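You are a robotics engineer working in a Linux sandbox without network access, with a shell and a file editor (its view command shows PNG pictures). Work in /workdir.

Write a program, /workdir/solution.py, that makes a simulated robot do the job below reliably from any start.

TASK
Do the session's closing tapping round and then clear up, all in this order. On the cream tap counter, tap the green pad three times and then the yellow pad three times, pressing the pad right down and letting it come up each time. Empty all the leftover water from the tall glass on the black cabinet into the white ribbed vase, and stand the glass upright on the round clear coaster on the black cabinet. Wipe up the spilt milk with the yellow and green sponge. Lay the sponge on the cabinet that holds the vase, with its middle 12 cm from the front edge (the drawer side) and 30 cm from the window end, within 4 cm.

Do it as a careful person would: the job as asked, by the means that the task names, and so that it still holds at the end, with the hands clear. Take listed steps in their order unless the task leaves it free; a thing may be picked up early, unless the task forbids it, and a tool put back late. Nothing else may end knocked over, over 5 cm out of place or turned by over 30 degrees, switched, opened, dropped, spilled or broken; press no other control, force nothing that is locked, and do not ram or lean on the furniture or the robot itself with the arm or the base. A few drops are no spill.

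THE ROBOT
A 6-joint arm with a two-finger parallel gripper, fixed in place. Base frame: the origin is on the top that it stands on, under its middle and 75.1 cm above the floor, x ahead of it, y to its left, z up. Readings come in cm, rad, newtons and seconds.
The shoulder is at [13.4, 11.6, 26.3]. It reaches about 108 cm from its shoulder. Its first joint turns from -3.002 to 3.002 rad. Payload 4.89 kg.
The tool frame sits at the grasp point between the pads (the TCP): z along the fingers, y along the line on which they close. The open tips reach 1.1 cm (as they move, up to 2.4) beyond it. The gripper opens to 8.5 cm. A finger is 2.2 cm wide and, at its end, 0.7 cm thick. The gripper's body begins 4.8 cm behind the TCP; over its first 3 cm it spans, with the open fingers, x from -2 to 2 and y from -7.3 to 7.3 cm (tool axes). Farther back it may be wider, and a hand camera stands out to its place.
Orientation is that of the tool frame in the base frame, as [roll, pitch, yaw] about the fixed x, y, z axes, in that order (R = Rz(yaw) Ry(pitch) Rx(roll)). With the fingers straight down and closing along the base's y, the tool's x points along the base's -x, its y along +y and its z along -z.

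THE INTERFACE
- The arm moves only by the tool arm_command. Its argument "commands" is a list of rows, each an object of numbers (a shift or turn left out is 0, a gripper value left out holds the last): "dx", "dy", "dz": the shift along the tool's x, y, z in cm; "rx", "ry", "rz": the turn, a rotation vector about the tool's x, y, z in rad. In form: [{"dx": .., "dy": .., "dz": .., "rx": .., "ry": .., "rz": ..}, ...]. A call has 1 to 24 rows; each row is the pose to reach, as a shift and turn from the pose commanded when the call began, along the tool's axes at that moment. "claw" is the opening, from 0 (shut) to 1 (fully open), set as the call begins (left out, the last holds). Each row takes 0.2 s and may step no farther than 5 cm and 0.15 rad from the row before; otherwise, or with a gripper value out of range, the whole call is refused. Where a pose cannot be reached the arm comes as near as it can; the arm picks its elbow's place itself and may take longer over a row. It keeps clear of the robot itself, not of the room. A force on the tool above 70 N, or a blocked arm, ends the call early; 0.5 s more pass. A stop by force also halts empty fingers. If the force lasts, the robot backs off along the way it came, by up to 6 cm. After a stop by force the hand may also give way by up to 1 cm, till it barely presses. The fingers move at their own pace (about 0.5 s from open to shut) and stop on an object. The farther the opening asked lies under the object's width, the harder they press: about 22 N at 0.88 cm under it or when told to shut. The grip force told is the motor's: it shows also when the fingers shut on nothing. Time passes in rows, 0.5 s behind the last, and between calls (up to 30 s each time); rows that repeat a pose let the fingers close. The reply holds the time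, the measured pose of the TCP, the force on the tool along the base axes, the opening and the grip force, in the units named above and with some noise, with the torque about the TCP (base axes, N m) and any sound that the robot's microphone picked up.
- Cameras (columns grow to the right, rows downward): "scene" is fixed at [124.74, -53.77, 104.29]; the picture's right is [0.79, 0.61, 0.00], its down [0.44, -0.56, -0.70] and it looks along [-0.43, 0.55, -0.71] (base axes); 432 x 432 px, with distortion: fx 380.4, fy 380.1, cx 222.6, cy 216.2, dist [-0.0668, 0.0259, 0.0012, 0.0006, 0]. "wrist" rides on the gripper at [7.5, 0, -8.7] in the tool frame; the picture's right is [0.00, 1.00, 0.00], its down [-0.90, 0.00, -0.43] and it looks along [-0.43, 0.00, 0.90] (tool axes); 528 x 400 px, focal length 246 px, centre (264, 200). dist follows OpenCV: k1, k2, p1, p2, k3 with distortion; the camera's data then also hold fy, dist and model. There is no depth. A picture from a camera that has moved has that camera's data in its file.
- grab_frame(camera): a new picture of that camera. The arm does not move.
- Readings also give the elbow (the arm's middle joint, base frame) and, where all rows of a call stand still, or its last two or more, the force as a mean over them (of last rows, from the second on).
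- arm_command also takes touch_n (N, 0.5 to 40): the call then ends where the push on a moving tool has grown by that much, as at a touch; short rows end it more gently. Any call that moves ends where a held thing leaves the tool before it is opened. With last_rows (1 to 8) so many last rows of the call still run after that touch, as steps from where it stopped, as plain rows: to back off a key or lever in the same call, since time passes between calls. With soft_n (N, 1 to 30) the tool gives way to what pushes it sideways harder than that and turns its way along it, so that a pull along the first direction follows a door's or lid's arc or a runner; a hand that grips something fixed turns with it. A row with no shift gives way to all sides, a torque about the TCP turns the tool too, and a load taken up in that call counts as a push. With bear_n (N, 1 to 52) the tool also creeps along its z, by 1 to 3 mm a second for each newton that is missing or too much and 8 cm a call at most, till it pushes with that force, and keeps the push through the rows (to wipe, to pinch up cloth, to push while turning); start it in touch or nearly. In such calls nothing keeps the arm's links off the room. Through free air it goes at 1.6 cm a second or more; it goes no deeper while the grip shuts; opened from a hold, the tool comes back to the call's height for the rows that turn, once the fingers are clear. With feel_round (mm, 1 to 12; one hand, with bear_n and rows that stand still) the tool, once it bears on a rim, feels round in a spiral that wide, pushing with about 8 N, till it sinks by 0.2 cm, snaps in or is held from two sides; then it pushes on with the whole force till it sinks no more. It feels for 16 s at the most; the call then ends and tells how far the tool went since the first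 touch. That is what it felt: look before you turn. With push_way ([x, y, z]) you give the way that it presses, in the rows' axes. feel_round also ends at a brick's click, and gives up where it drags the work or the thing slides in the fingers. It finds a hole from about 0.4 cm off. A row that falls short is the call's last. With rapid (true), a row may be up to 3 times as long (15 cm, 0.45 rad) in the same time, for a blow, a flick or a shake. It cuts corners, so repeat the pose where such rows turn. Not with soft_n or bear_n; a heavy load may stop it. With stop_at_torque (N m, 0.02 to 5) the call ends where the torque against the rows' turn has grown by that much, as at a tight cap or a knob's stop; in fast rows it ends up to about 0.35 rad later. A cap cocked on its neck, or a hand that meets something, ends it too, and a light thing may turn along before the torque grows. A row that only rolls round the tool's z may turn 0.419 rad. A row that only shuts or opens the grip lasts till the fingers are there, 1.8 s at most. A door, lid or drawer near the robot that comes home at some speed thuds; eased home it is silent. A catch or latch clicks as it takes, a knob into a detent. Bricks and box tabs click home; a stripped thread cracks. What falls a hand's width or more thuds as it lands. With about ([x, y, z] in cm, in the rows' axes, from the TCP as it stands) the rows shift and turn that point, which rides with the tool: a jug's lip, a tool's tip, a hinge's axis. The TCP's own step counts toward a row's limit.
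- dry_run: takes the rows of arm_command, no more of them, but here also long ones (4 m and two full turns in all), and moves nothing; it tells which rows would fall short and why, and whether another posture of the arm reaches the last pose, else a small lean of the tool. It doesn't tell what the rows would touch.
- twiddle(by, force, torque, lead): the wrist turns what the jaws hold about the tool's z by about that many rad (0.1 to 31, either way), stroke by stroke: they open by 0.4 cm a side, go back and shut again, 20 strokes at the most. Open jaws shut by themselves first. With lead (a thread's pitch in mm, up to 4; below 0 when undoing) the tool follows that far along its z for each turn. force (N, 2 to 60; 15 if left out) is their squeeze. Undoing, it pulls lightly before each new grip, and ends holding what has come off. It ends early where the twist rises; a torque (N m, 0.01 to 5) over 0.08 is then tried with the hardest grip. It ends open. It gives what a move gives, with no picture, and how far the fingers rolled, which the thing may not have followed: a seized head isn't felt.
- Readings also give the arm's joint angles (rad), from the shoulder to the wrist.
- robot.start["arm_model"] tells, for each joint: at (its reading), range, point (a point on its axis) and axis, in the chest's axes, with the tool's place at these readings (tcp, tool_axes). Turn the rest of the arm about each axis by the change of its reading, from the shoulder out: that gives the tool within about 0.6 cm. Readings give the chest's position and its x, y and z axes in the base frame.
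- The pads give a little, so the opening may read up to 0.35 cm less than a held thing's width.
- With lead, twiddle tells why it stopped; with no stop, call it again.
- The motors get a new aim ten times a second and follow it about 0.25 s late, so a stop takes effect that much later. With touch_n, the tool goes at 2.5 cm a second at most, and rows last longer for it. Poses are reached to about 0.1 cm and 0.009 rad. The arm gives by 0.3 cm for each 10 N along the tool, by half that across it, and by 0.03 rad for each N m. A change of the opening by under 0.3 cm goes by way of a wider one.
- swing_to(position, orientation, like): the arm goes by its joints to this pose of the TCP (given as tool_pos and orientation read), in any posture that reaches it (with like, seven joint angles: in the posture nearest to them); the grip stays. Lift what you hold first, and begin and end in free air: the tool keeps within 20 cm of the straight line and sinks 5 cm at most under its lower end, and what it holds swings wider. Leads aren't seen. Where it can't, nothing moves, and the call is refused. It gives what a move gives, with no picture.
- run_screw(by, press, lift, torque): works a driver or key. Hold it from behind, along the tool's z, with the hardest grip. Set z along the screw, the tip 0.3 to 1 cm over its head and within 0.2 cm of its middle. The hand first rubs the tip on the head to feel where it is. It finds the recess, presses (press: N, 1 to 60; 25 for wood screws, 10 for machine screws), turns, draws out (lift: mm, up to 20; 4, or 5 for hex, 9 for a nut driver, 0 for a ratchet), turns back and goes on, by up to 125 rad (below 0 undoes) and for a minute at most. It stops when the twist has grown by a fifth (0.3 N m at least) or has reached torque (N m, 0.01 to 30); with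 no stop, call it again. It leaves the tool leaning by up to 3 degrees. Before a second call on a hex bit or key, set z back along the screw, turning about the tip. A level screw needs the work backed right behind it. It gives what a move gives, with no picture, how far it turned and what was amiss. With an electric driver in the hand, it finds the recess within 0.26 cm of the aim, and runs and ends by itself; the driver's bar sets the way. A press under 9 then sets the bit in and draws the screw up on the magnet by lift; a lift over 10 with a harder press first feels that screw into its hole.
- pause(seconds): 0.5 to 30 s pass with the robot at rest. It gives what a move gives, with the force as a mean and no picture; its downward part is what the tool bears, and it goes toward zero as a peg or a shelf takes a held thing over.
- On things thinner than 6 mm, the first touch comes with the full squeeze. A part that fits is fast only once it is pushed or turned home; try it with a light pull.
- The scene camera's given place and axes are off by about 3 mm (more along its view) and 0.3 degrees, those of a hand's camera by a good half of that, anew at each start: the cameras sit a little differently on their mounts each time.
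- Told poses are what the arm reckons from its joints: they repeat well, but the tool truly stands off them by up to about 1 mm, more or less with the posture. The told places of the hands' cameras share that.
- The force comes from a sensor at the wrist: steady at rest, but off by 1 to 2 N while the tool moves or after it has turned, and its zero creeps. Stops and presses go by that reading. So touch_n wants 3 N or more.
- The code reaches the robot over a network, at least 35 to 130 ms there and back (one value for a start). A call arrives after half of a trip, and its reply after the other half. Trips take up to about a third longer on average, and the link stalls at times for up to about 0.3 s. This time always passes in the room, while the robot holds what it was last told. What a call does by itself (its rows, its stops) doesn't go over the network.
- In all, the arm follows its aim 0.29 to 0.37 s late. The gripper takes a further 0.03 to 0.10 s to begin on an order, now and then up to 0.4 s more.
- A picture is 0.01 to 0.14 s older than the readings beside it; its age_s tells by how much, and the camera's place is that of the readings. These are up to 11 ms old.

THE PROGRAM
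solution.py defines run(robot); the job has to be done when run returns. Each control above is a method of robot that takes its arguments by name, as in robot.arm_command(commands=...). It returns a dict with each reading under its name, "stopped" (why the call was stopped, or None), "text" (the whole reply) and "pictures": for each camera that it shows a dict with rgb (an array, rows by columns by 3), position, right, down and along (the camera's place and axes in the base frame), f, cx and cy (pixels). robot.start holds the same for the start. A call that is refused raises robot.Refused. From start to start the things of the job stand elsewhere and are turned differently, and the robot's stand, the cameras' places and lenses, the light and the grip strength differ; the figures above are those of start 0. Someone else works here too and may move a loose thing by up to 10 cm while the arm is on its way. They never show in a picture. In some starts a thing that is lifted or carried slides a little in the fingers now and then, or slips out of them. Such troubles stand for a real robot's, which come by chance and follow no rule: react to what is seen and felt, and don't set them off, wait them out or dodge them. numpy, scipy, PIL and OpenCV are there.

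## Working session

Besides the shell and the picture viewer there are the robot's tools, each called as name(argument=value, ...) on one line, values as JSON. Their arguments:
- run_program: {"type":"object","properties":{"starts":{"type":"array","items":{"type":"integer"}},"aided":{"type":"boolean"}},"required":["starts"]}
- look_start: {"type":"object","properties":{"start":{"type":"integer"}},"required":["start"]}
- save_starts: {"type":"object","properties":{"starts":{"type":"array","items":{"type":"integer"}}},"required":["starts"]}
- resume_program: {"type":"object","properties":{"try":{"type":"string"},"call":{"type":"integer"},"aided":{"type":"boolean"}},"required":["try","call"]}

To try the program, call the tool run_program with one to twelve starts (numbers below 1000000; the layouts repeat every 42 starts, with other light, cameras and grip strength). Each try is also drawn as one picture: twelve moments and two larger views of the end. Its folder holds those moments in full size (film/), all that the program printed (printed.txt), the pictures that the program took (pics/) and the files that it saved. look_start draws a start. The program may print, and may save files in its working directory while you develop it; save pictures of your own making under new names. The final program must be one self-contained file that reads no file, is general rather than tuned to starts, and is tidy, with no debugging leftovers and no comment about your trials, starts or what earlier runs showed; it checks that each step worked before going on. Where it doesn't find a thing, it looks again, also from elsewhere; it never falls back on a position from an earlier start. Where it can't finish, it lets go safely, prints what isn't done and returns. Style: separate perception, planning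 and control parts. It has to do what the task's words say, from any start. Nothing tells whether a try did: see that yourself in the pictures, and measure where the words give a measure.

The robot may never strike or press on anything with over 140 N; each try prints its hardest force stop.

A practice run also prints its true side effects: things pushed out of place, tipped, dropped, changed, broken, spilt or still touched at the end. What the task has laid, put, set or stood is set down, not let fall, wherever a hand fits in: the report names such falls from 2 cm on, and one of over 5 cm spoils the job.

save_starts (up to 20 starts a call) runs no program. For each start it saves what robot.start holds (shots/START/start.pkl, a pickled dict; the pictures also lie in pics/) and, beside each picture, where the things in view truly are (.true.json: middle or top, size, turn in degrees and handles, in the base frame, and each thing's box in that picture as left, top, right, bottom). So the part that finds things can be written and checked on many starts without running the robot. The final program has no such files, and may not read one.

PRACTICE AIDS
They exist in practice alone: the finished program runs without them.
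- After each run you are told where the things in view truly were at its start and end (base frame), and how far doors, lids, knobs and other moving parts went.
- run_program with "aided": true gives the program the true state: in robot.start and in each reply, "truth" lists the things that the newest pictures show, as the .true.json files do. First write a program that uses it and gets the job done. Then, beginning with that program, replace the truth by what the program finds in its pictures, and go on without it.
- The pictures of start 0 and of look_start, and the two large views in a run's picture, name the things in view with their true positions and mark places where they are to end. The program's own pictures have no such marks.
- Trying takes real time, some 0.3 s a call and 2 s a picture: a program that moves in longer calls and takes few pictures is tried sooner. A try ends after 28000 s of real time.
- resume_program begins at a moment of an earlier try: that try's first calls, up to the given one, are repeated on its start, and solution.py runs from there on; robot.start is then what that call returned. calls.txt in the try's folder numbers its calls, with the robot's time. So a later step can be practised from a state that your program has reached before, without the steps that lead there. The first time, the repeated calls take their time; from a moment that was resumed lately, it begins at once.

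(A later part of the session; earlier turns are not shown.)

View /workdir/tmp/a.png

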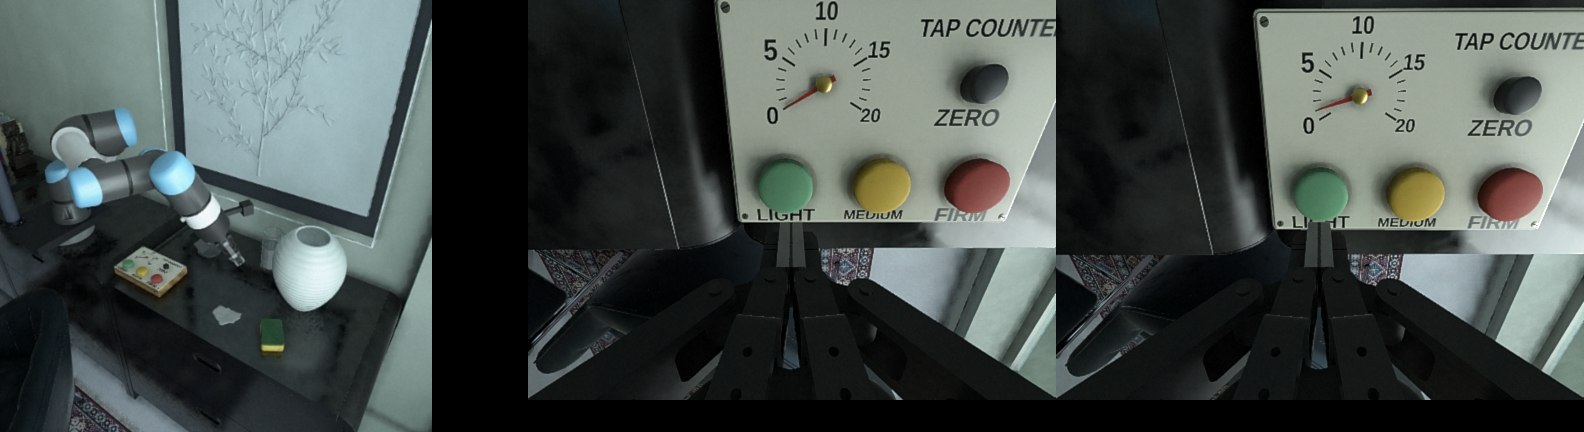

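```bash
cd /workdir && ls && wc -l src/*.py && cat build.sh && cat src/p0_head.py
```

```text
__pycache__
build.sh
dev.py
exp
final.py
geo.py
logs.py
mont.py
pics
py
runs
shots
showlog.py
solution.py
src
start0
summ.py
tmp
truth.py
  180 src/p0_head.py
  369 src/p1_see.py
  434 src/p2_plan.py
   91 src/p3_control.py
  418 src/p4_job.py
 1492 total
#!/bin/bash
cd /workdir; cat src/p0_head.py src/p1_see.py src/p2_plan.py src/p3_control.py src/p4_job.py > final.py
if [ "$1" = dev ]; then cat final.py exp/wrap.py > solution.py; else cp final.py solution.py; fi
python3 -m py_compile solution.py && wc -l final.py
"""Closing round at the black cabinet: tap the counter, empty the glass into the vase,
stand it on the coaster, wipe up the milk and lay the sponge in its place.

Lengths are in cm, angles in rad, forces in N. Poses are 4 x 4 matrices in the base frame;
the geometry helpers work on whole stacks of them at once.

Parts: shapes, geometry, perception, planning, control, the job.
"""
import copy
import itertools
from dataclasses import dataclass, field

import cv2
import numpy as np
from scipy import ndimage
from scipy.sparse.csgraph import dijkstra
from scipy.spatial import KDTree
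from scipy.spatial.transform import Rotation

# ======================================================================================
# Shapes of the things and of the furniture
# ======================================================================================

COUNTER_HALF, COUNTER_TOP, PAD_TOP = np.array([11.0, 7.5]), 3.6, 4.9
PAD_PLACES = {"green": (-7.0, -4.0), "yellow": (0.0, -4.0), "red": (7.0, -4.0)}
DIAL_PLACE, DIAL_STEP = (-4.6, 2.8, 0.0), np.radians(12.15)

GLASS_RADIUS, GLASS_BORE, GLASS_HEIGHT = 3.42, 3.2, 15.8
COASTER_RADIUS, COASTER_HEIGHT, COASTER_FLOOR = 4.55, 0.85, 0.5
VASE_HEIGHT, VASE_MOUTH = 27.2, 4.8
SPONGE_HALF, SPONGE_HEIGHT = np.array([4.5, 3.0]), 3.2

# Boxes as half sides and height, round things as a convex (radius, height) outline.
BOXES = {"counter": (COUNTER_HALF, PAD_TOP), "sponge": (SPONGE_HALF, SPONGE_HEIGHT)}
OUTLINES = {name: np.array(outline, float) for name, outline in {
    "vase": [[0, 0], [4.8, 0], [7.6, 4], [9.7, 8.5], [11.0, 13], [11.3, 17], [10.5, 21], [8.5, 24.5],
             [5.8, 27.3], [0, 27.3]],
    "glass": [[0, 0], [GLASS_RADIUS, 0], [GLASS_RADIUS, GLASS_HEIGHT], [0, GLASS_HEIGHT]],
    "coaster": [[0, 0], [COASTER_RADIUS, 0], [COASTER_RADIUS, COASTER_HEIGHT], [0, COASTER_HEIGHT]]}.items()}

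# The cabinet's frame has its origin at the front corner on the window end:
# x runs along the front edge towards the window, y towards the wall.
CABINET_LENGTH, CABINET_DEPTH, CABINET_ROUNDING = 92.0, 53.4, 5.0
CABINET_MIDDLE = np.array([-CABINET_LENGTH / 2, CABINET_DEPTH / 2, 0.0])
PICTURE_CASE = (np.array([-101.0, 47.3, 18.2]), np.array([-13.0, 70.0, 300.0]))

TAPS = 3
SPONGE_GOAL = np.array([-30.0, 12.0, 0.0])


@dataclass
class Layout:
    """Where everything was last seen. What is in the hand or not yet found is missing from `things`."""
    cabinet: np.ndarray = None
    things: dict = field(default_factory=dict)
    milk: np.ndarray = None
    surveyed: bool = False


class Setback(Exception):
    """A step went wrong in a way that another attempt may mend."""


class Unfinished(Exception):
    """A step of the job cannot be done."""


# ======================================================================================
# Geometry
# ======================================================================================

X, Y, Z = np.eye(3)


def dot(a, b):
    return (a * b).sum(-1)


def norm(v):
    return np.linalg.norm(v, axis=-1)


def unit(v):
    return v / norm(v)[..., None]


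def heading(angle):
    angle = np.asarray(angle, float)
    return np.stack([np.cos(angle), np.sin(angle), np.zeros_like(angle)], -1)


def bearing(v):
    return np.arctan2(v[..., 1], v[..., 0])


def wrap(angle, period=2 * np.pi):
    return (angle + period / 2) % period - period / 2


def flat(point):
    return point * [1.0, 1.0, 0.0]


def shift(v):
    v = np.asarray(v, float)
    pose = np.tile(np.eye(4), v.shape[:-1] + (1, 1))
    pose[..., :3, 3] = v
    return pose


def turn(axis, angle):
    """Turn about the x (0), y (1) or z (2) axis."""
    angle = np.asarray(angle, float)
    pose = np.tile(np.eye(4), angle.shape + (1, 1))
    i, j = (axis + 1) % 3, (axis + 2) % 3
    pose[..., i, i] = pose[..., j, j] = np.cos(angle)
    pose[..., j, i] = np.sin(angle)
    pose[..., i, j] = -np.sin(angle)
    return pose


def stance(point, yaw):
    """Pose of something upright."""
    return shift(point) @ turn(2, yaw)


def pointing(azimuth, pitch, roll=0.0):
    """Tool axes with the fingers `pitch` below the level; roll 0 has the camera underneath."""
    return turn(2, azimuth) @ turn(1, np.pi / 2 + np.asarray(pitch)) @ turn(2, roll)


def origin(pose):
    return pose[..., :3, 3]


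def yaw_of(pose):
    return bearing(pose[..., :3, 0])


def inverse(pose):
    return np.linalg.inv(pose)


def placed(pose, points):
    """Points given in the pose's frame, in the frame outside it."""
    points = np.asarray(points, float)
    if points.ndim == 1:
        return pose[..., :3, :3] @ points + origin(pose)
    return points @ np.swapaxes(pose[..., :3, :3], -1, -2) + origin(pose)[..., None, :]


def turn_between(a, b):
    """Rotation vector from pose a to pose b, in a's axes."""
    return Rotation.from_matrix(np.swapaxes(a[..., :3, :3], -1, -2) @ b[..., :3, :3]).as_rotvec()


def blend(a, b, share):
    """Poses on the straight way from a to b."""
    share = np.asarray(share, float)[..., None]
    pose = shift(origin(a) + share * (origin(b) - origin(a)))
    pose[..., :3, :3] = a[:3, :3] @ Rotation.from_rotvec(share * turn_between(a, b)).as_matrix()
    return pose


def ring(radius, height, count):
    return radius * heading(np.arange(count) * 2 * np.pi / count) + height * Z


def grid(*values):
    """Every combination of the values, as one flat array for each of them."""
    return [axis.ravel() for axis in np.meshgrid(*values, indexing="ij")]


def span(reach, step):
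    return step * np.arange(-round(reach / step), round(reach / step) + 1)


def apart(a, b):
    """Distance and angle between two poses."""
    return norm(origin(a) - origin(b)), norm(turn_between(a, b))
```

```bash
cd /workdir && cat src/p2_plan.py
```

```text
# ======================================================================================
# Planning
# ======================================================================================

class Kinematics:
    """Closed-form model of the arm in the posture that it starts in (elbow up)."""

    def __init__(self, start):
        model = start["arm_model"]
        used = [0, 1, 3, 4, 5, 6]
        points = np.array(model["point"])[used]
        self.low, self.high = np.array(model["range"])[used].T
        self.shoulder = np.array(start["chest position"]) + points[0]
        across = np.array(model["axis"][1])
        self.upper = norm(np.cross(points[2] - points[1], across))
        self.fore = norm(np.cross(points[3] - points[2], across))
        self.offset = dot(points[4] - points[0], across)
        fingers = np.array(model["tool_axes"])[:, 2]
        self.knuckle = norm(np.cross(np.array(model["tcp"]) - points[4], fingers))
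        self.hand = dot(np.array(model["tcp"]) - points[4], fingers)

    def solve(self, pose):
        """Joint angles, and the slack (about cm) to the arm's limits: below 0 it is out of reach."""
        side, fingers = pose[..., :3, 0], pose[..., :3, 2]
        wrist = origin(pose) - self.hand * fingers - self.shoulder
        radius = norm(wrist[..., :2])
        swing = bearing(wrist) - np.arcsin(np.minimum(1.0, self.offset / radius))
        out, across = heading(swing), heading(swing + np.pi / 2)
        lean = np.arctan2(-fingers[..., 2], dot(fingers, out))
        knuckle = np.sin(lean)[..., None] * out + np.cos(lean)[..., None] * Z
        end = wrist - self.knuckle * knuckle
        ahead, up = dot(end, out), end[..., 2]
        span = np.hypot(ahead, up)
        bend = (span ** 2 - self.upper ** 2 - self.fore ** 2) / (2 * self.upper * self.fore)
        elbow = np.arccos(np.clip(bend, -1, 1))
        lift = np.arctan2(ahead, up) - np.arctan2(self.fore * np.sin(elbow),
                                                  self.upper + self.fore * np.cos(elbow))
        middle = (self.low[3] + self.high[3]) / 2
        joints = np.stack([swing, lift, elbow, middle + wrap(lift + elbow + np.pi / 2 - lean - middle),
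                           np.arccos(np.clip(dot(fingers, across), -1, 1)),
                           np.arctan2(dot(side, np.cross(knuckle, fingers)), -dot(side, knuckle))], -1)
        slack = np.minimum.reduce([20 * np.minimum(joints - self.low + [0, 0, 1, 0, 0, 0],
                                                   self.high - joints).min(-1),
                                   3 * (self.upper + self.fore - span),
                                   20 * (np.sin(joints[..., 4]) - 0.15), radius - self.offset - 2])
        return joints, slack

    def links(self, joints):
        """Elbow, forearm's end and wrist, and the directions across the arm, of the knuckle and fingers."""
        out, across = heading(joints[..., 0]), heading(joints[..., 0] + np.pi / 2)

        def leaning(angle):
            return np.sin(angle)[..., None] * out + np.cos(angle)[..., None] * Z

        fore = joints[..., 1] + joints[..., 2]
        lean = fore - joints[..., 3] + np.pi / 2
        elbow = self.shoulder + self.upper * leaning(joints[..., 1])
        end = elbow + self.fore * leaning(fore)
        knuckle = leaning(lean)
        fingers = np.cos(joints[..., 4:5]) * across + np.sin(joints[..., 4:5]) * leaning(lean + np.pi / 2)
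        return elbow, end, end + self.offset * across + self.knuckle * knuckle, across, knuckle, fingers

    def pose(self, joints):
        _, _, wrist, _, knuckle, fingers = self.links(joints)
        side = -np.cos(joints[..., 5:]) * knuckle + np.sin(joints[..., 5:]) * np.cross(knuckle, fingers)
        pose = shift(wrist + self.hand * fingers)
        pose[..., :3, :3] = np.stack([side, np.cross(fingers, side), fingers], -1)
        return pose

    def spheres(self, joints):
        """Centres and radii of spheres that cover the upper arm, the forearm and the wrist."""
        elbow, end, wrist, across, knuckle, fingers = self.links(joints)
        upper = [(self.shoulder + share * (elbow - self.shoulder) + 14 * across, 5.6)
                 for share in np.arange(0, 1, 0.2)] + [(elbow + reach * across, 6.5) for reach in (12, 17.8)]
        fore = [(elbow + across, 6.0)] + [(elbow + share * (end - elbow) + across, 4.4)
                                          for share in np.arange(0.2, 0.9, 0.2)]
        housing = [(end - across, 6.0), (end + 6 * across, 5.5), (wrist - 11.5 * knuckle, 5.2),
                   (wrist - 5 * knuckle, 4.4), (wrist - 1.5 * fingers, 4.9)]
        return [(np.stack([centre for centre, _ in group], -2), np.array([radius for _, radius in group]))
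                for group in (upper, fore, housing)]


# Spheres (x, y, z, radius) in the tool frame.
HAND = np.array([[0, 0, -20, 4.4], [0, 0, -16, 4.3], [0, 0, -12, 4.2], [0, 0, -9, 3.9],
                 [-4.3, 0, -9.7, 2.9], [8.2, 0, -10, 2.6], [5, 0, -11.5, 1.5]]
                + [[0, side * y, z, radius] for side in (1, -1)
                   for y, z, radius in ((4.9, -6.3, 2.4), (4.9, -3.2, 1.8))])
FINGERTIPS = np.array([[0, 4.3, 0, 1.4], [0, -4.3, 0, 1.4]])
# The same for what is held, in its own frame.
LOADS = {"glass": np.vstack([[[0, 0, z, GLASS_RADIUS] for z in (3.4, 6.4, 9.4, 12.4)]]
                            + [np.c_[ring(GLASS_RADIUS, z, 12), np.zeros(12)] for z in (0, GLASS_HEIGHT)]),
         "sponge": np.array([[x, y, 1.6, 1.8] for x in (-3, 0, 3) for y in (-1.6, 1.6)])}
# The robot's stand, and the column that carries its shoulder.
STAND = (np.array([-25.0, -26.0, 0.0]), np.array([16.0, 15.0, 10.5]))
COLUMN = np.array([[0, 0], [7.0, 0], [7.0, 33.0], [0, 33.0]])

CAMERA_PLACE, CAMERA_TILT = np.array([7.5, 0.0, -8.7]), np.radians(25.5)
SHUT_TIP, SPONGE_GRIP_HEIGHT = 2.4, 2.8

# Ways of the hand to a standing glass, and of the glass to its place: from above, or in under the picture.
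REACH_IN = np.array([[-12, 0, 8], [-7, 0, 1], [-5.5, 0, 0], [0, 0, 0]])
CARRY_IN = np.array([[[-17, 0, 8], [-12, 0, 7.0], [-4, 0, 5.0], [0, 0, 3.0]],
                     [[-17, 0, 8], [-10, 0, 3.5], [-6, 0, 1.7], [0, 0, 1.7]]])


def box_distance(points, low, high):
    beyond = np.maximum(low - points, points - high)
    return norm(np.maximum(beyond, 0)) + np.minimum(beyond.max(-1), 0)


def round_distance(points, outline):
    """Distance to a round, convex body on the z axis with this (radius, height) outline."""
    section = np.stack([norm(points[..., :2]), points[..., 2]], -1)
    normals = unit(np.diff(outline, axis=0)[:, ::-1] * [1, -1])
    return (section @ normals.T - dot(normals, outline[:-1])).max(-1)


def carried(name, grip):
    """A held thing's spheres in the tool frame; `grip` is the tool's pose in the thing's frame."""
    return np.c_[placed(inverse(grip), LOADS[name][:, :3]), LOADS[name][:, 3]]


def densely(corners):
    """A polyline with two more points on each of its legs."""
    return np.vstack([np.linspace(a, b, 3, endpoint=False) for a, b in itertools.pairwise(corners)] + [corners[-1:]])


class Planner:
    """Chooses grips, viewpoints and ways that keep the arm clear of the room."""

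    SIDES = np.radians(np.arange(-30.0, 146.0, 5.0))

    def __init__(self, kinematics, layout):
        self.arm, self.layout = kinematics, layout
        self.random = np.random.default_rng(0)

    def place_of(self, name):
        return origin(self.layout.things[name])

    # ---- clearance ----

    def robot_bodies(self, pose):
        """Clouds of points round the arm and the hand, to blank them out of a picture."""
        hand = np.vstack([HAND, FINGERTIPS])
        groups = self.arm.spheres(self.arm.solve(pose)[0]) + [(placed(pose, hand[:, :3]), hand[:, 3])]
        ball = unit(np.array([corner for corner in itertools.product((-1.0, 0.0, 1.0), repeat=3) if any(corner)]))
        return [centre + (radius + 0.8) * ball for group in groups for centre, radius in zip(*group)]

    def distance(self, points, ignore=()):
        """Distance of points to the walls and to the things, the cabinet's top left aside."""
        local = placed(inverse(self.layout.cabinet), points)
        found = [CABINET_DEPTH - local[..., 1], 1.0 - local[..., 0], box_distance(local, *PICTURE_CASE),
                 box_distance(points, *STAND), round_distance(points - flat(self.arm.shoulder), COLUMN)]
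        if not self.layout.surveyed:
            height = GLASS_HEIGHT if "vase" in self.layout.things else VASE_HEIGHT
            found.append(box_distance(local, -CABINET_LENGTH * X, CABINET_DEPTH * Y + height * Z))
        for name, pose in self.layout.things.items():
            if name not in ignore:
                inside = placed(inverse(pose), points)
                if name in BOXES:
                    half, top = BOXES[name]
                    found.append(box_distance(inside, np.r_[-half, -9], np.r_[half, top]))
                else:
                    found.append(round_distance(inside, OUTLINES[name]))
        return np.minimum.reduce(found)

    def margin(self, pose, load=None, ignore=(), low=False):
        """Least room (cm) that the arm, the hand and its load have in each pose.

        `load` holds spheres in the tool frame. The hand may come near the things in `ignore`,
        and with `low` the fingers and the load may come down to the cabinet's top.
        """
        joints, slack = self.arm.solve(pose)
        (upper, upper_r), (fore, fore_r), (housing, housing_r) = self.arm.spheres(joints)
        tips = FINGERTIPS if load is None else np.vstack([FINGERTIPS, load])
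        hand, hand_r = placed(pose, np.vstack([HAND, tips])[:, :3]), np.r_[HAND[:, 3], tips[:, 3]]
        links, links_r = np.concatenate([upper[..., 1:, :], fore, housing], -2), np.r_[upper_r[1:], fore_r, housing_r]
        grounded = len(HAND) if low else len(hand_r)

        def between(a, a_r, b, b_r):
            return (norm(a[..., :, None, :] - b[..., None, :, :]) - a_r[:, None] - b_r).min((-1, -2))

        return np.minimum.reduce([
            slack,
            (np.minimum(self.distance(links), links[..., 2]) - links_r).min(-1),
            (self.distance(hand, ignore) - hand_r).min(-1),
            (hand[..., :grounded, 2] - hand_r[:grounded]).min(-1),
            between(housing, housing_r, upper, upper_r) + 2.0,
            between(hand, hand_r, upper, upper_r),
            between(hand[..., 2:, :], hand_r[2:], fore, fore_r) + 1.0])

    def path_margin(self, poses, *args, **kwargs):
        """Least margin along ways (first axis); a jump of the joints spoils a way."""
        jump = np.abs(np.diff(self.arm.solve(poses)[0], axis=0)).max((0, -1)) > 1.2
        return self.margin(poses, *args, **kwargs).min(0) - 100 * jump

    # ---- ways ----

    def connect(self, start, goal, pose_of, weights, spread, load, ignore=(), low=False):
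        """Poses from start to goal, by a lazily checked roadmap in the space that pose_of maps."""
        def margin(values):
            return self.margin(pose_of(values), load, ignore, low)

        def between(a, b):
            return np.linspace(a, b, int(norm((b - a) * weights) / 1.5) + 3)

        ends = np.array([start, goal])
        end_margin = margin(ends)
        for wanted in (3.0, 1.5, 0.5):
            def clear(values):
                near_ends = end_margin - 0.4 + 0.15 * np.maximum(norm((values[:, None] - ends) * weights) - 4, 0)
                return margin(values) >= np.minimum(wanted, near_ends.min(1))

            share = np.clip(self.random.uniform(-0.4, 1.4, (500, 1)), 0, 1)
            scatter = self.random.normal(size=(500, len(start))) * self.random.uniform(0.1, 1.3, (500, 1))
            samples = start + share * (goal - start) + scatter * spread
            nodes = np.vstack([ends, samples[clear(samples)][:150]])
            cost = norm((nodes[:, None] - nodes) * weights) + 6.0
            checked = set()
            for _ in range(250):
                length, before = dijkstra(cost, indices=1, return_predecessors=True)
                if length[0] > 1e5:
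                    break
                chain = [0]
                while chain[-1] != 1:
                    chain.append(before[chain[-1]])
                edges = list(zip(chain, chain[1:]))
                for a, b in edges:
                    if (a, b) not in checked and not clear(between(nodes[a], nodes[b])).all():
                        cost[a, b] = cost[b, a] = 1e6
                        break
                    checked.add((a, b))
                else:
                    return [pose_of(between(nodes[a], nodes[b])) for a, b in edges]
        raise Setback("there is no clear way for the arm")

    def free_way(self, start, goal, load=None):
        """Legs of a way on which the hand may turn as it likes."""
        return self.connect(self.arm.solve(start)[0], self.arm.solve(goal)[0], self.arm.pose,
                            np.array([60, 60, 45, 25, 25, 10]), np.array([0.3, 0.3, 0.3, 0.4, 0.4, 0.4]), load)

    def upright_way(self, start, goal, grip, load):
        """Legs of a way on which the held thing stays upright; start and goal are its poses."""
        def values(pose):
            return np.r_[origin(pose), facing + wrap(yaw_of(pose) - facing)]

        facing = yaw_of(self.layout.cabinet) + np.pi / 4
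        return self.connect(values(start), values(goal), lambda v: stance(v[..., :3], v[..., 3]) @ grip,
                            np.array([1, 1, 1, 20]), np.array([9, 9, 9, 0.4]), load)

    @staticmethod
    def require(margin, what):
        if margin < 0:
            raise Setback(f"there is no room to {what}")

    # ---- the counter ----

    def tap_way(self, colour):
        """Tool poses over a pad: one that shows the counter, and one with the shut tips just above it."""
        offsets = span(np.pi, np.pi / 12)
        pad = self.layout.things["counter"] @ shift(np.r_[PAD_PLACES[colour], PAD_TOP + SHUT_TIP])
        ways = pad @ shift(np.array([4.8, 0.5, -1.0])[:, None, None] * Z) @ pointing(offsets - np.pi / 2, np.pi / 2)
        margin = self.path_margin(ways, ignore=("counter",))
        best = (np.minimum(margin, 2.5) - 0.8 * np.abs(offsets)).argmax()
        self.require(margin[best], f"reach the {colour} pad")
        return ways[:2, best]

    # ---- the glass ----

    def side_ways(self, spot, steps):
        """Poses of an upright glass at these steps (first axis) from a spot, for each side (second axis)."""
        return stance(spot, yaw_of(self.layout.cabinet) + self.SIDES) @ shift(steps[:, None])

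    def side_liking(self, margin):
        """Ample margin comes first, and then facing the wall at a slant, away from the window's glare."""
        return np.minimum(margin, 4.0) - 0.6 * np.abs(self.SIDES - 1.3)

    def reach_margin(self, spot, grip):
        return self.path_margin(self.side_ways(spot, densely(REACH_IN)) @ grip, ignore=("glass",))

    def glass_grip(self, to_pour):
        """Tool poses for reaching the glass, with a grip that also serves at the vase and at the coaster."""
        glass, choices = self.place_of("glass"), []
        for height, pitch, liking in ((9.5, 24, 1.0), (10.5, 24, 0.6), (11.5, 24, 0.2), (12.0, 30, 0.0)):
            grip = shift([0, 0, height]) @ pointing(0.0, np.radians(pitch), np.pi)
            margin = self.reach_margin(glass, grip)
            side = self.side_liking(margin).argmax()
            least = min(margin[side], self.reach_margin(self.place_of("coaster"), grip).max(),
                        self.pour(grip)[1] + 0.5 if to_pour else 2.0, 2.0)
            choices.append((least + liking, least, self.side_ways(glass, REACH_IN)[:, side] @ grip))
            if least >= 2.0:
                break
        _, least, way = max(choices, key=lambda choice: choice[0])
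        self.require(least, "grip the glass")
        return way

    def glass_way(self, spot, grip):
        """Poses that bring the held glass over a spot from a side where the hand can also draw back."""
        hand, choices = self.reach_margin(spot, grip), []
        for steps in CARRY_IN:
            margin = self.path_margin(self.side_ways(spot, densely(steps)) @ grip, carried("glass", grip))
            liking = self.side_liking(hand) + 2 * np.minimum(margin, 2.0)
            side = liking.argmax()
            choices.append((liking[side], min(hand[side], margin[side]), self.side_ways(spot, steps)[:, side]))
        _, least, way = max(choices, key=lambda choice: choice[0])
        self.require(least, "set the glass down")
        return way

    def pour_poses(self, tilt, way, first, last, rise, short):
        """Poses of the glass while it tips towards `way`, with its lip over the vase's mouth.

        The lip lies at the angle `first` from the fingers' direction when the water starts and at
        `last` in the end; it is `rise` over the mouth and `short` nearer to the robot.
        """
        tilt, vase = tilt[:, None], self.place_of("vase")
        degrees = np.degrees(tilt)
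        inward = unit(flat(self.arm.shoulder - vase))
        away = np.interp(degrees, [0, 20, 35, 48], [1, 0.62, 0.25, 0])[..., None]
        height = VASE_HEIGHT + rise + np.interp(degrees, [0, 48, 62, 80], [3.5, 2.0, 0.8, 0])
        lip = (vase - 1.6 * heading(way) + short[:, None] * inward + height[..., None] * Z
               + away * (12 * inward - 5 * heading(way)))
        spin = first + (last - first) * np.interp(degrees, [48, 115], [0, 1])
        return stance(lip, way) @ turn(1, tilt) @ shift([-GLASS_RADIUS, 0, -GLASS_HEIGHT]) @ turn(2, -spin)

    def pour(self, grip):
        """The glass's pose at each degree of tilt, and the margin, of the best way to pour."""
        way, first, change, rise, short = grid(
            yaw_of(self.layout.cabinet) + np.radians([70, 85, 100, 110, 120]), np.radians([50, 60, 70, 80, 90]),
            np.radians([-25, -12, 0, 12]), [3.2, 4.2], [0.0, 0.8, 1.6])
        values = np.array([way, first, first + change, rise, short])
        poses = self.pour_poses(np.radians([0, 25, 48, 65, 85, 100, 115]), *values)
        margin = self.path_margin(poses @ grip, carried("glass", grip), ("glass",))
        liking = np.minimum(margin, 1.6) - 0.35 * short - 0.15 * rise - 0.5 * np.abs(first + change / 3 - np.pi / 2)
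        best = liking.argmax()
        return self.pour_poses(np.radians(np.arange(116.0)), *values[:, [best]])[:, 0], margin[best]

    def pour_way(self, grip):
        way, margin = self.pour(grip)
        self.require(margin, "pour")
        return way

    # ---- the sponge ----

    def sponge_yaws(self, spot):
        """All yaws, and a small cost for each that grows as it turns from pointing away from the robot."""
        offsets = np.radians(np.arange(-180.0, 180.0, 10.0))
        return bearing(spot - self.arm.shoulder) + offsets, 0.3 * np.abs(offsets)

    def sponge_margin(self, poses, grip):
        """Margin for working with the held sponge in these poses and for lifting it from them."""
        lifted = np.array([poses, shift(5 * Z) @ poses])
        return self.margin(lifted @ grip, carried("sponge", grip), ("sponge",), low=True).min(0)

    def sponge_place(self, spots, cost, grips):
        """The best pose for the sponge on one of these spots, and the margin that these grips have there."""
        yaws, turning = self.sponge_yaws(spots.mean(0))
        poses = stance(spots[:, None], yaws)
        margin = np.minimum.reduce([self.sponge_margin(poses, grip) for grip in grips])
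        best = np.unravel_index((np.minimum(margin, 2.5) - turning - cost[:, None]).argmax(), margin.shape)
        return poses[best], margin[best]

    def sponge_rest(self, grip):
        """The sponge's place, or a little beside it where room is short."""
        asides = np.vstack([np.zeros(3), ring(1.8, 0.0, 6)])
        return self.sponge_place(placed(self.layout.cabinet, SPONGE_GOAL + asides), norm(asides), [grip])

    def sponge_stopover(self, grip):
        """A dry spot near the milk, where the sponge can be put down and taken anew by its middle."""
        x, y = grid(np.arange(-66.0, -20.0, 4.0), np.arange(10.0, 36.0, 4.0))
        spots = placed(self.layout.cabinet, np.c_[x, y, 0 * x])
        dry = KDTree(self.layout.milk).query(spots)[0]
        firm = shift(SPONGE_GRIP_HEIGHT * Z) @ pointing(0.0, 1.2, np.pi)
        return self.sponge_place(spots[dry > 7.5], 0.05 * dry[dry > 7.5], [grip, firm])

    def sponge_grip(self):
        """Tool poses for picking the sponge, and the grip once the fingers have squared it.
        Far out the hand has to lean and may have to take it askew."""
        flip, along, skew, side, pitch, roll = grid(
            [0, np.pi], [0, -1.2, -2.4], np.radians([0, -10, 10, -20, 20]), np.radians([0, -8, 8, -15, 15]),
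            np.radians([90, 78, 68, 58, 48, 40]), [0, np.pi])
        hold = shift(along[:, None] * X + SPONGE_GRIP_HEIGHT * Z)
        picks = (self.layout.things["sponge"] @ turn(2, flip) @ hold @ turn(2, skew) @ turn(0, side)
                 @ pointing(0.0, pitch, roll))
        ways = shift(np.array([6.0, 0.0])[:, None, None] * Z) @ picks
        margin = self.path_margin(ways, None, ("sponge",), True)
        liking = (np.minimum(margin, 2.0) + 0.2 * along - 2.0 * np.abs(skew) - 4.0 * np.abs(side)
                  - 0.8 * np.abs(pitch - 1.2))
        tried = set()
        for k in np.argsort(-liking):
            if margin[k] > 0.3 and (along[k], pitch[k], roll[k]) not in tried:
                grip = hold[k] @ pointing(0.0, pitch[k], roll[k])
                if self.sponge_rest(grip)[1] > 1.0:
                    return ways[:, k], grip
                tried.add((along[k], pitch[k], roll[k]))
        raise Setback("there is no room to grip the sponge")

    def strokes(self, grip):
        """For each of several overlapping lanes across the milk, the sponge's poses there and back."""
        middle = self.layout.milk.mean(0)
        yaws, cost = self.sponge_yaws(middle)
        frames = stance(middle, yaws)
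        milk = placed(inverse(frames), self.layout.milk)
        low, high = milk.min(1) + [-1.5, 0.7, 0], milk.max(1) + [1.5, -0.7, 0]
        corners = np.array([np.where([x, y, True], low, high) for x in (True, False) for y in (True, False)])
        margin = self.sponge_margin(frames @ shift(corners), grip).min(0)
        best = (np.minimum(margin, 2.5) - cost).argmax()
        self.require(margin[best], "wipe")
        low, high = low[best], high[best]
        lanes = np.linspace(low[1], high[1], int((high[1] - low[1]) / 2.5) + 2)
        return frames[best] @ shift([[[x, y, 0] for x in (low[0], high[0], low[0])] for y in lanes])

    # ---- viewpoints ----

    def viewpoint(self, target, distance, elevation, azimuth, load, off_axis):
        """Tool pose, camera on top, that shows the target from about that side.
        In the picture it is to lie by the two angles `off_axis` beside and above the middle."""
        extra, steeper, aside = grid([0, 4, 8, 14, 22], [0, -0.15, 0.15, -0.3, -0.5], span(1.6, 0.2))
        rise, side = elevation + steeper, azimuth + aside
        poses = (shift(target) @ pointing(side, rise, np.pi) @ shift(-(distance + extra)[:, None] * Z)
                 @ turn(0, off_axis[0]) @ turn(1, CAMERA_TILT - off_axis[1]) @ shift(-CAMERA_PLACE))
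        margin = self.margin(poses, load)
        best = (np.minimum(margin, 3.0) - 0.06 * extra - 1.5 * np.abs(steeper) - 0.6 * np.abs(aside)).argmax()
        return poses[best] if margin[best] > 1.0 else None

    def upright_viewpoint(self, target, distance, azimuth, grip):
        """Pose of the held glass, upright, from which the camera shows the target through its mouth."""
        extra, rise, aside = grid([0, 5, 10], [0.4, 0.55, 0.7], span(1.6, 0.2))
        back = (0.7 * distance + extra)[:, None]
        poses = stance(target, azimuth + aside) @ shift(back * (rise[:, None] * Z - X))
        margin = self.margin(poses @ grip, carried("glass", grip))
        best = (np.minimum(margin, 3.0) - 0.06 * extra - rise - 0.6 * np.abs(aside)).argmax()
        return poses[best] if margin[best] > 1.0 else None
```

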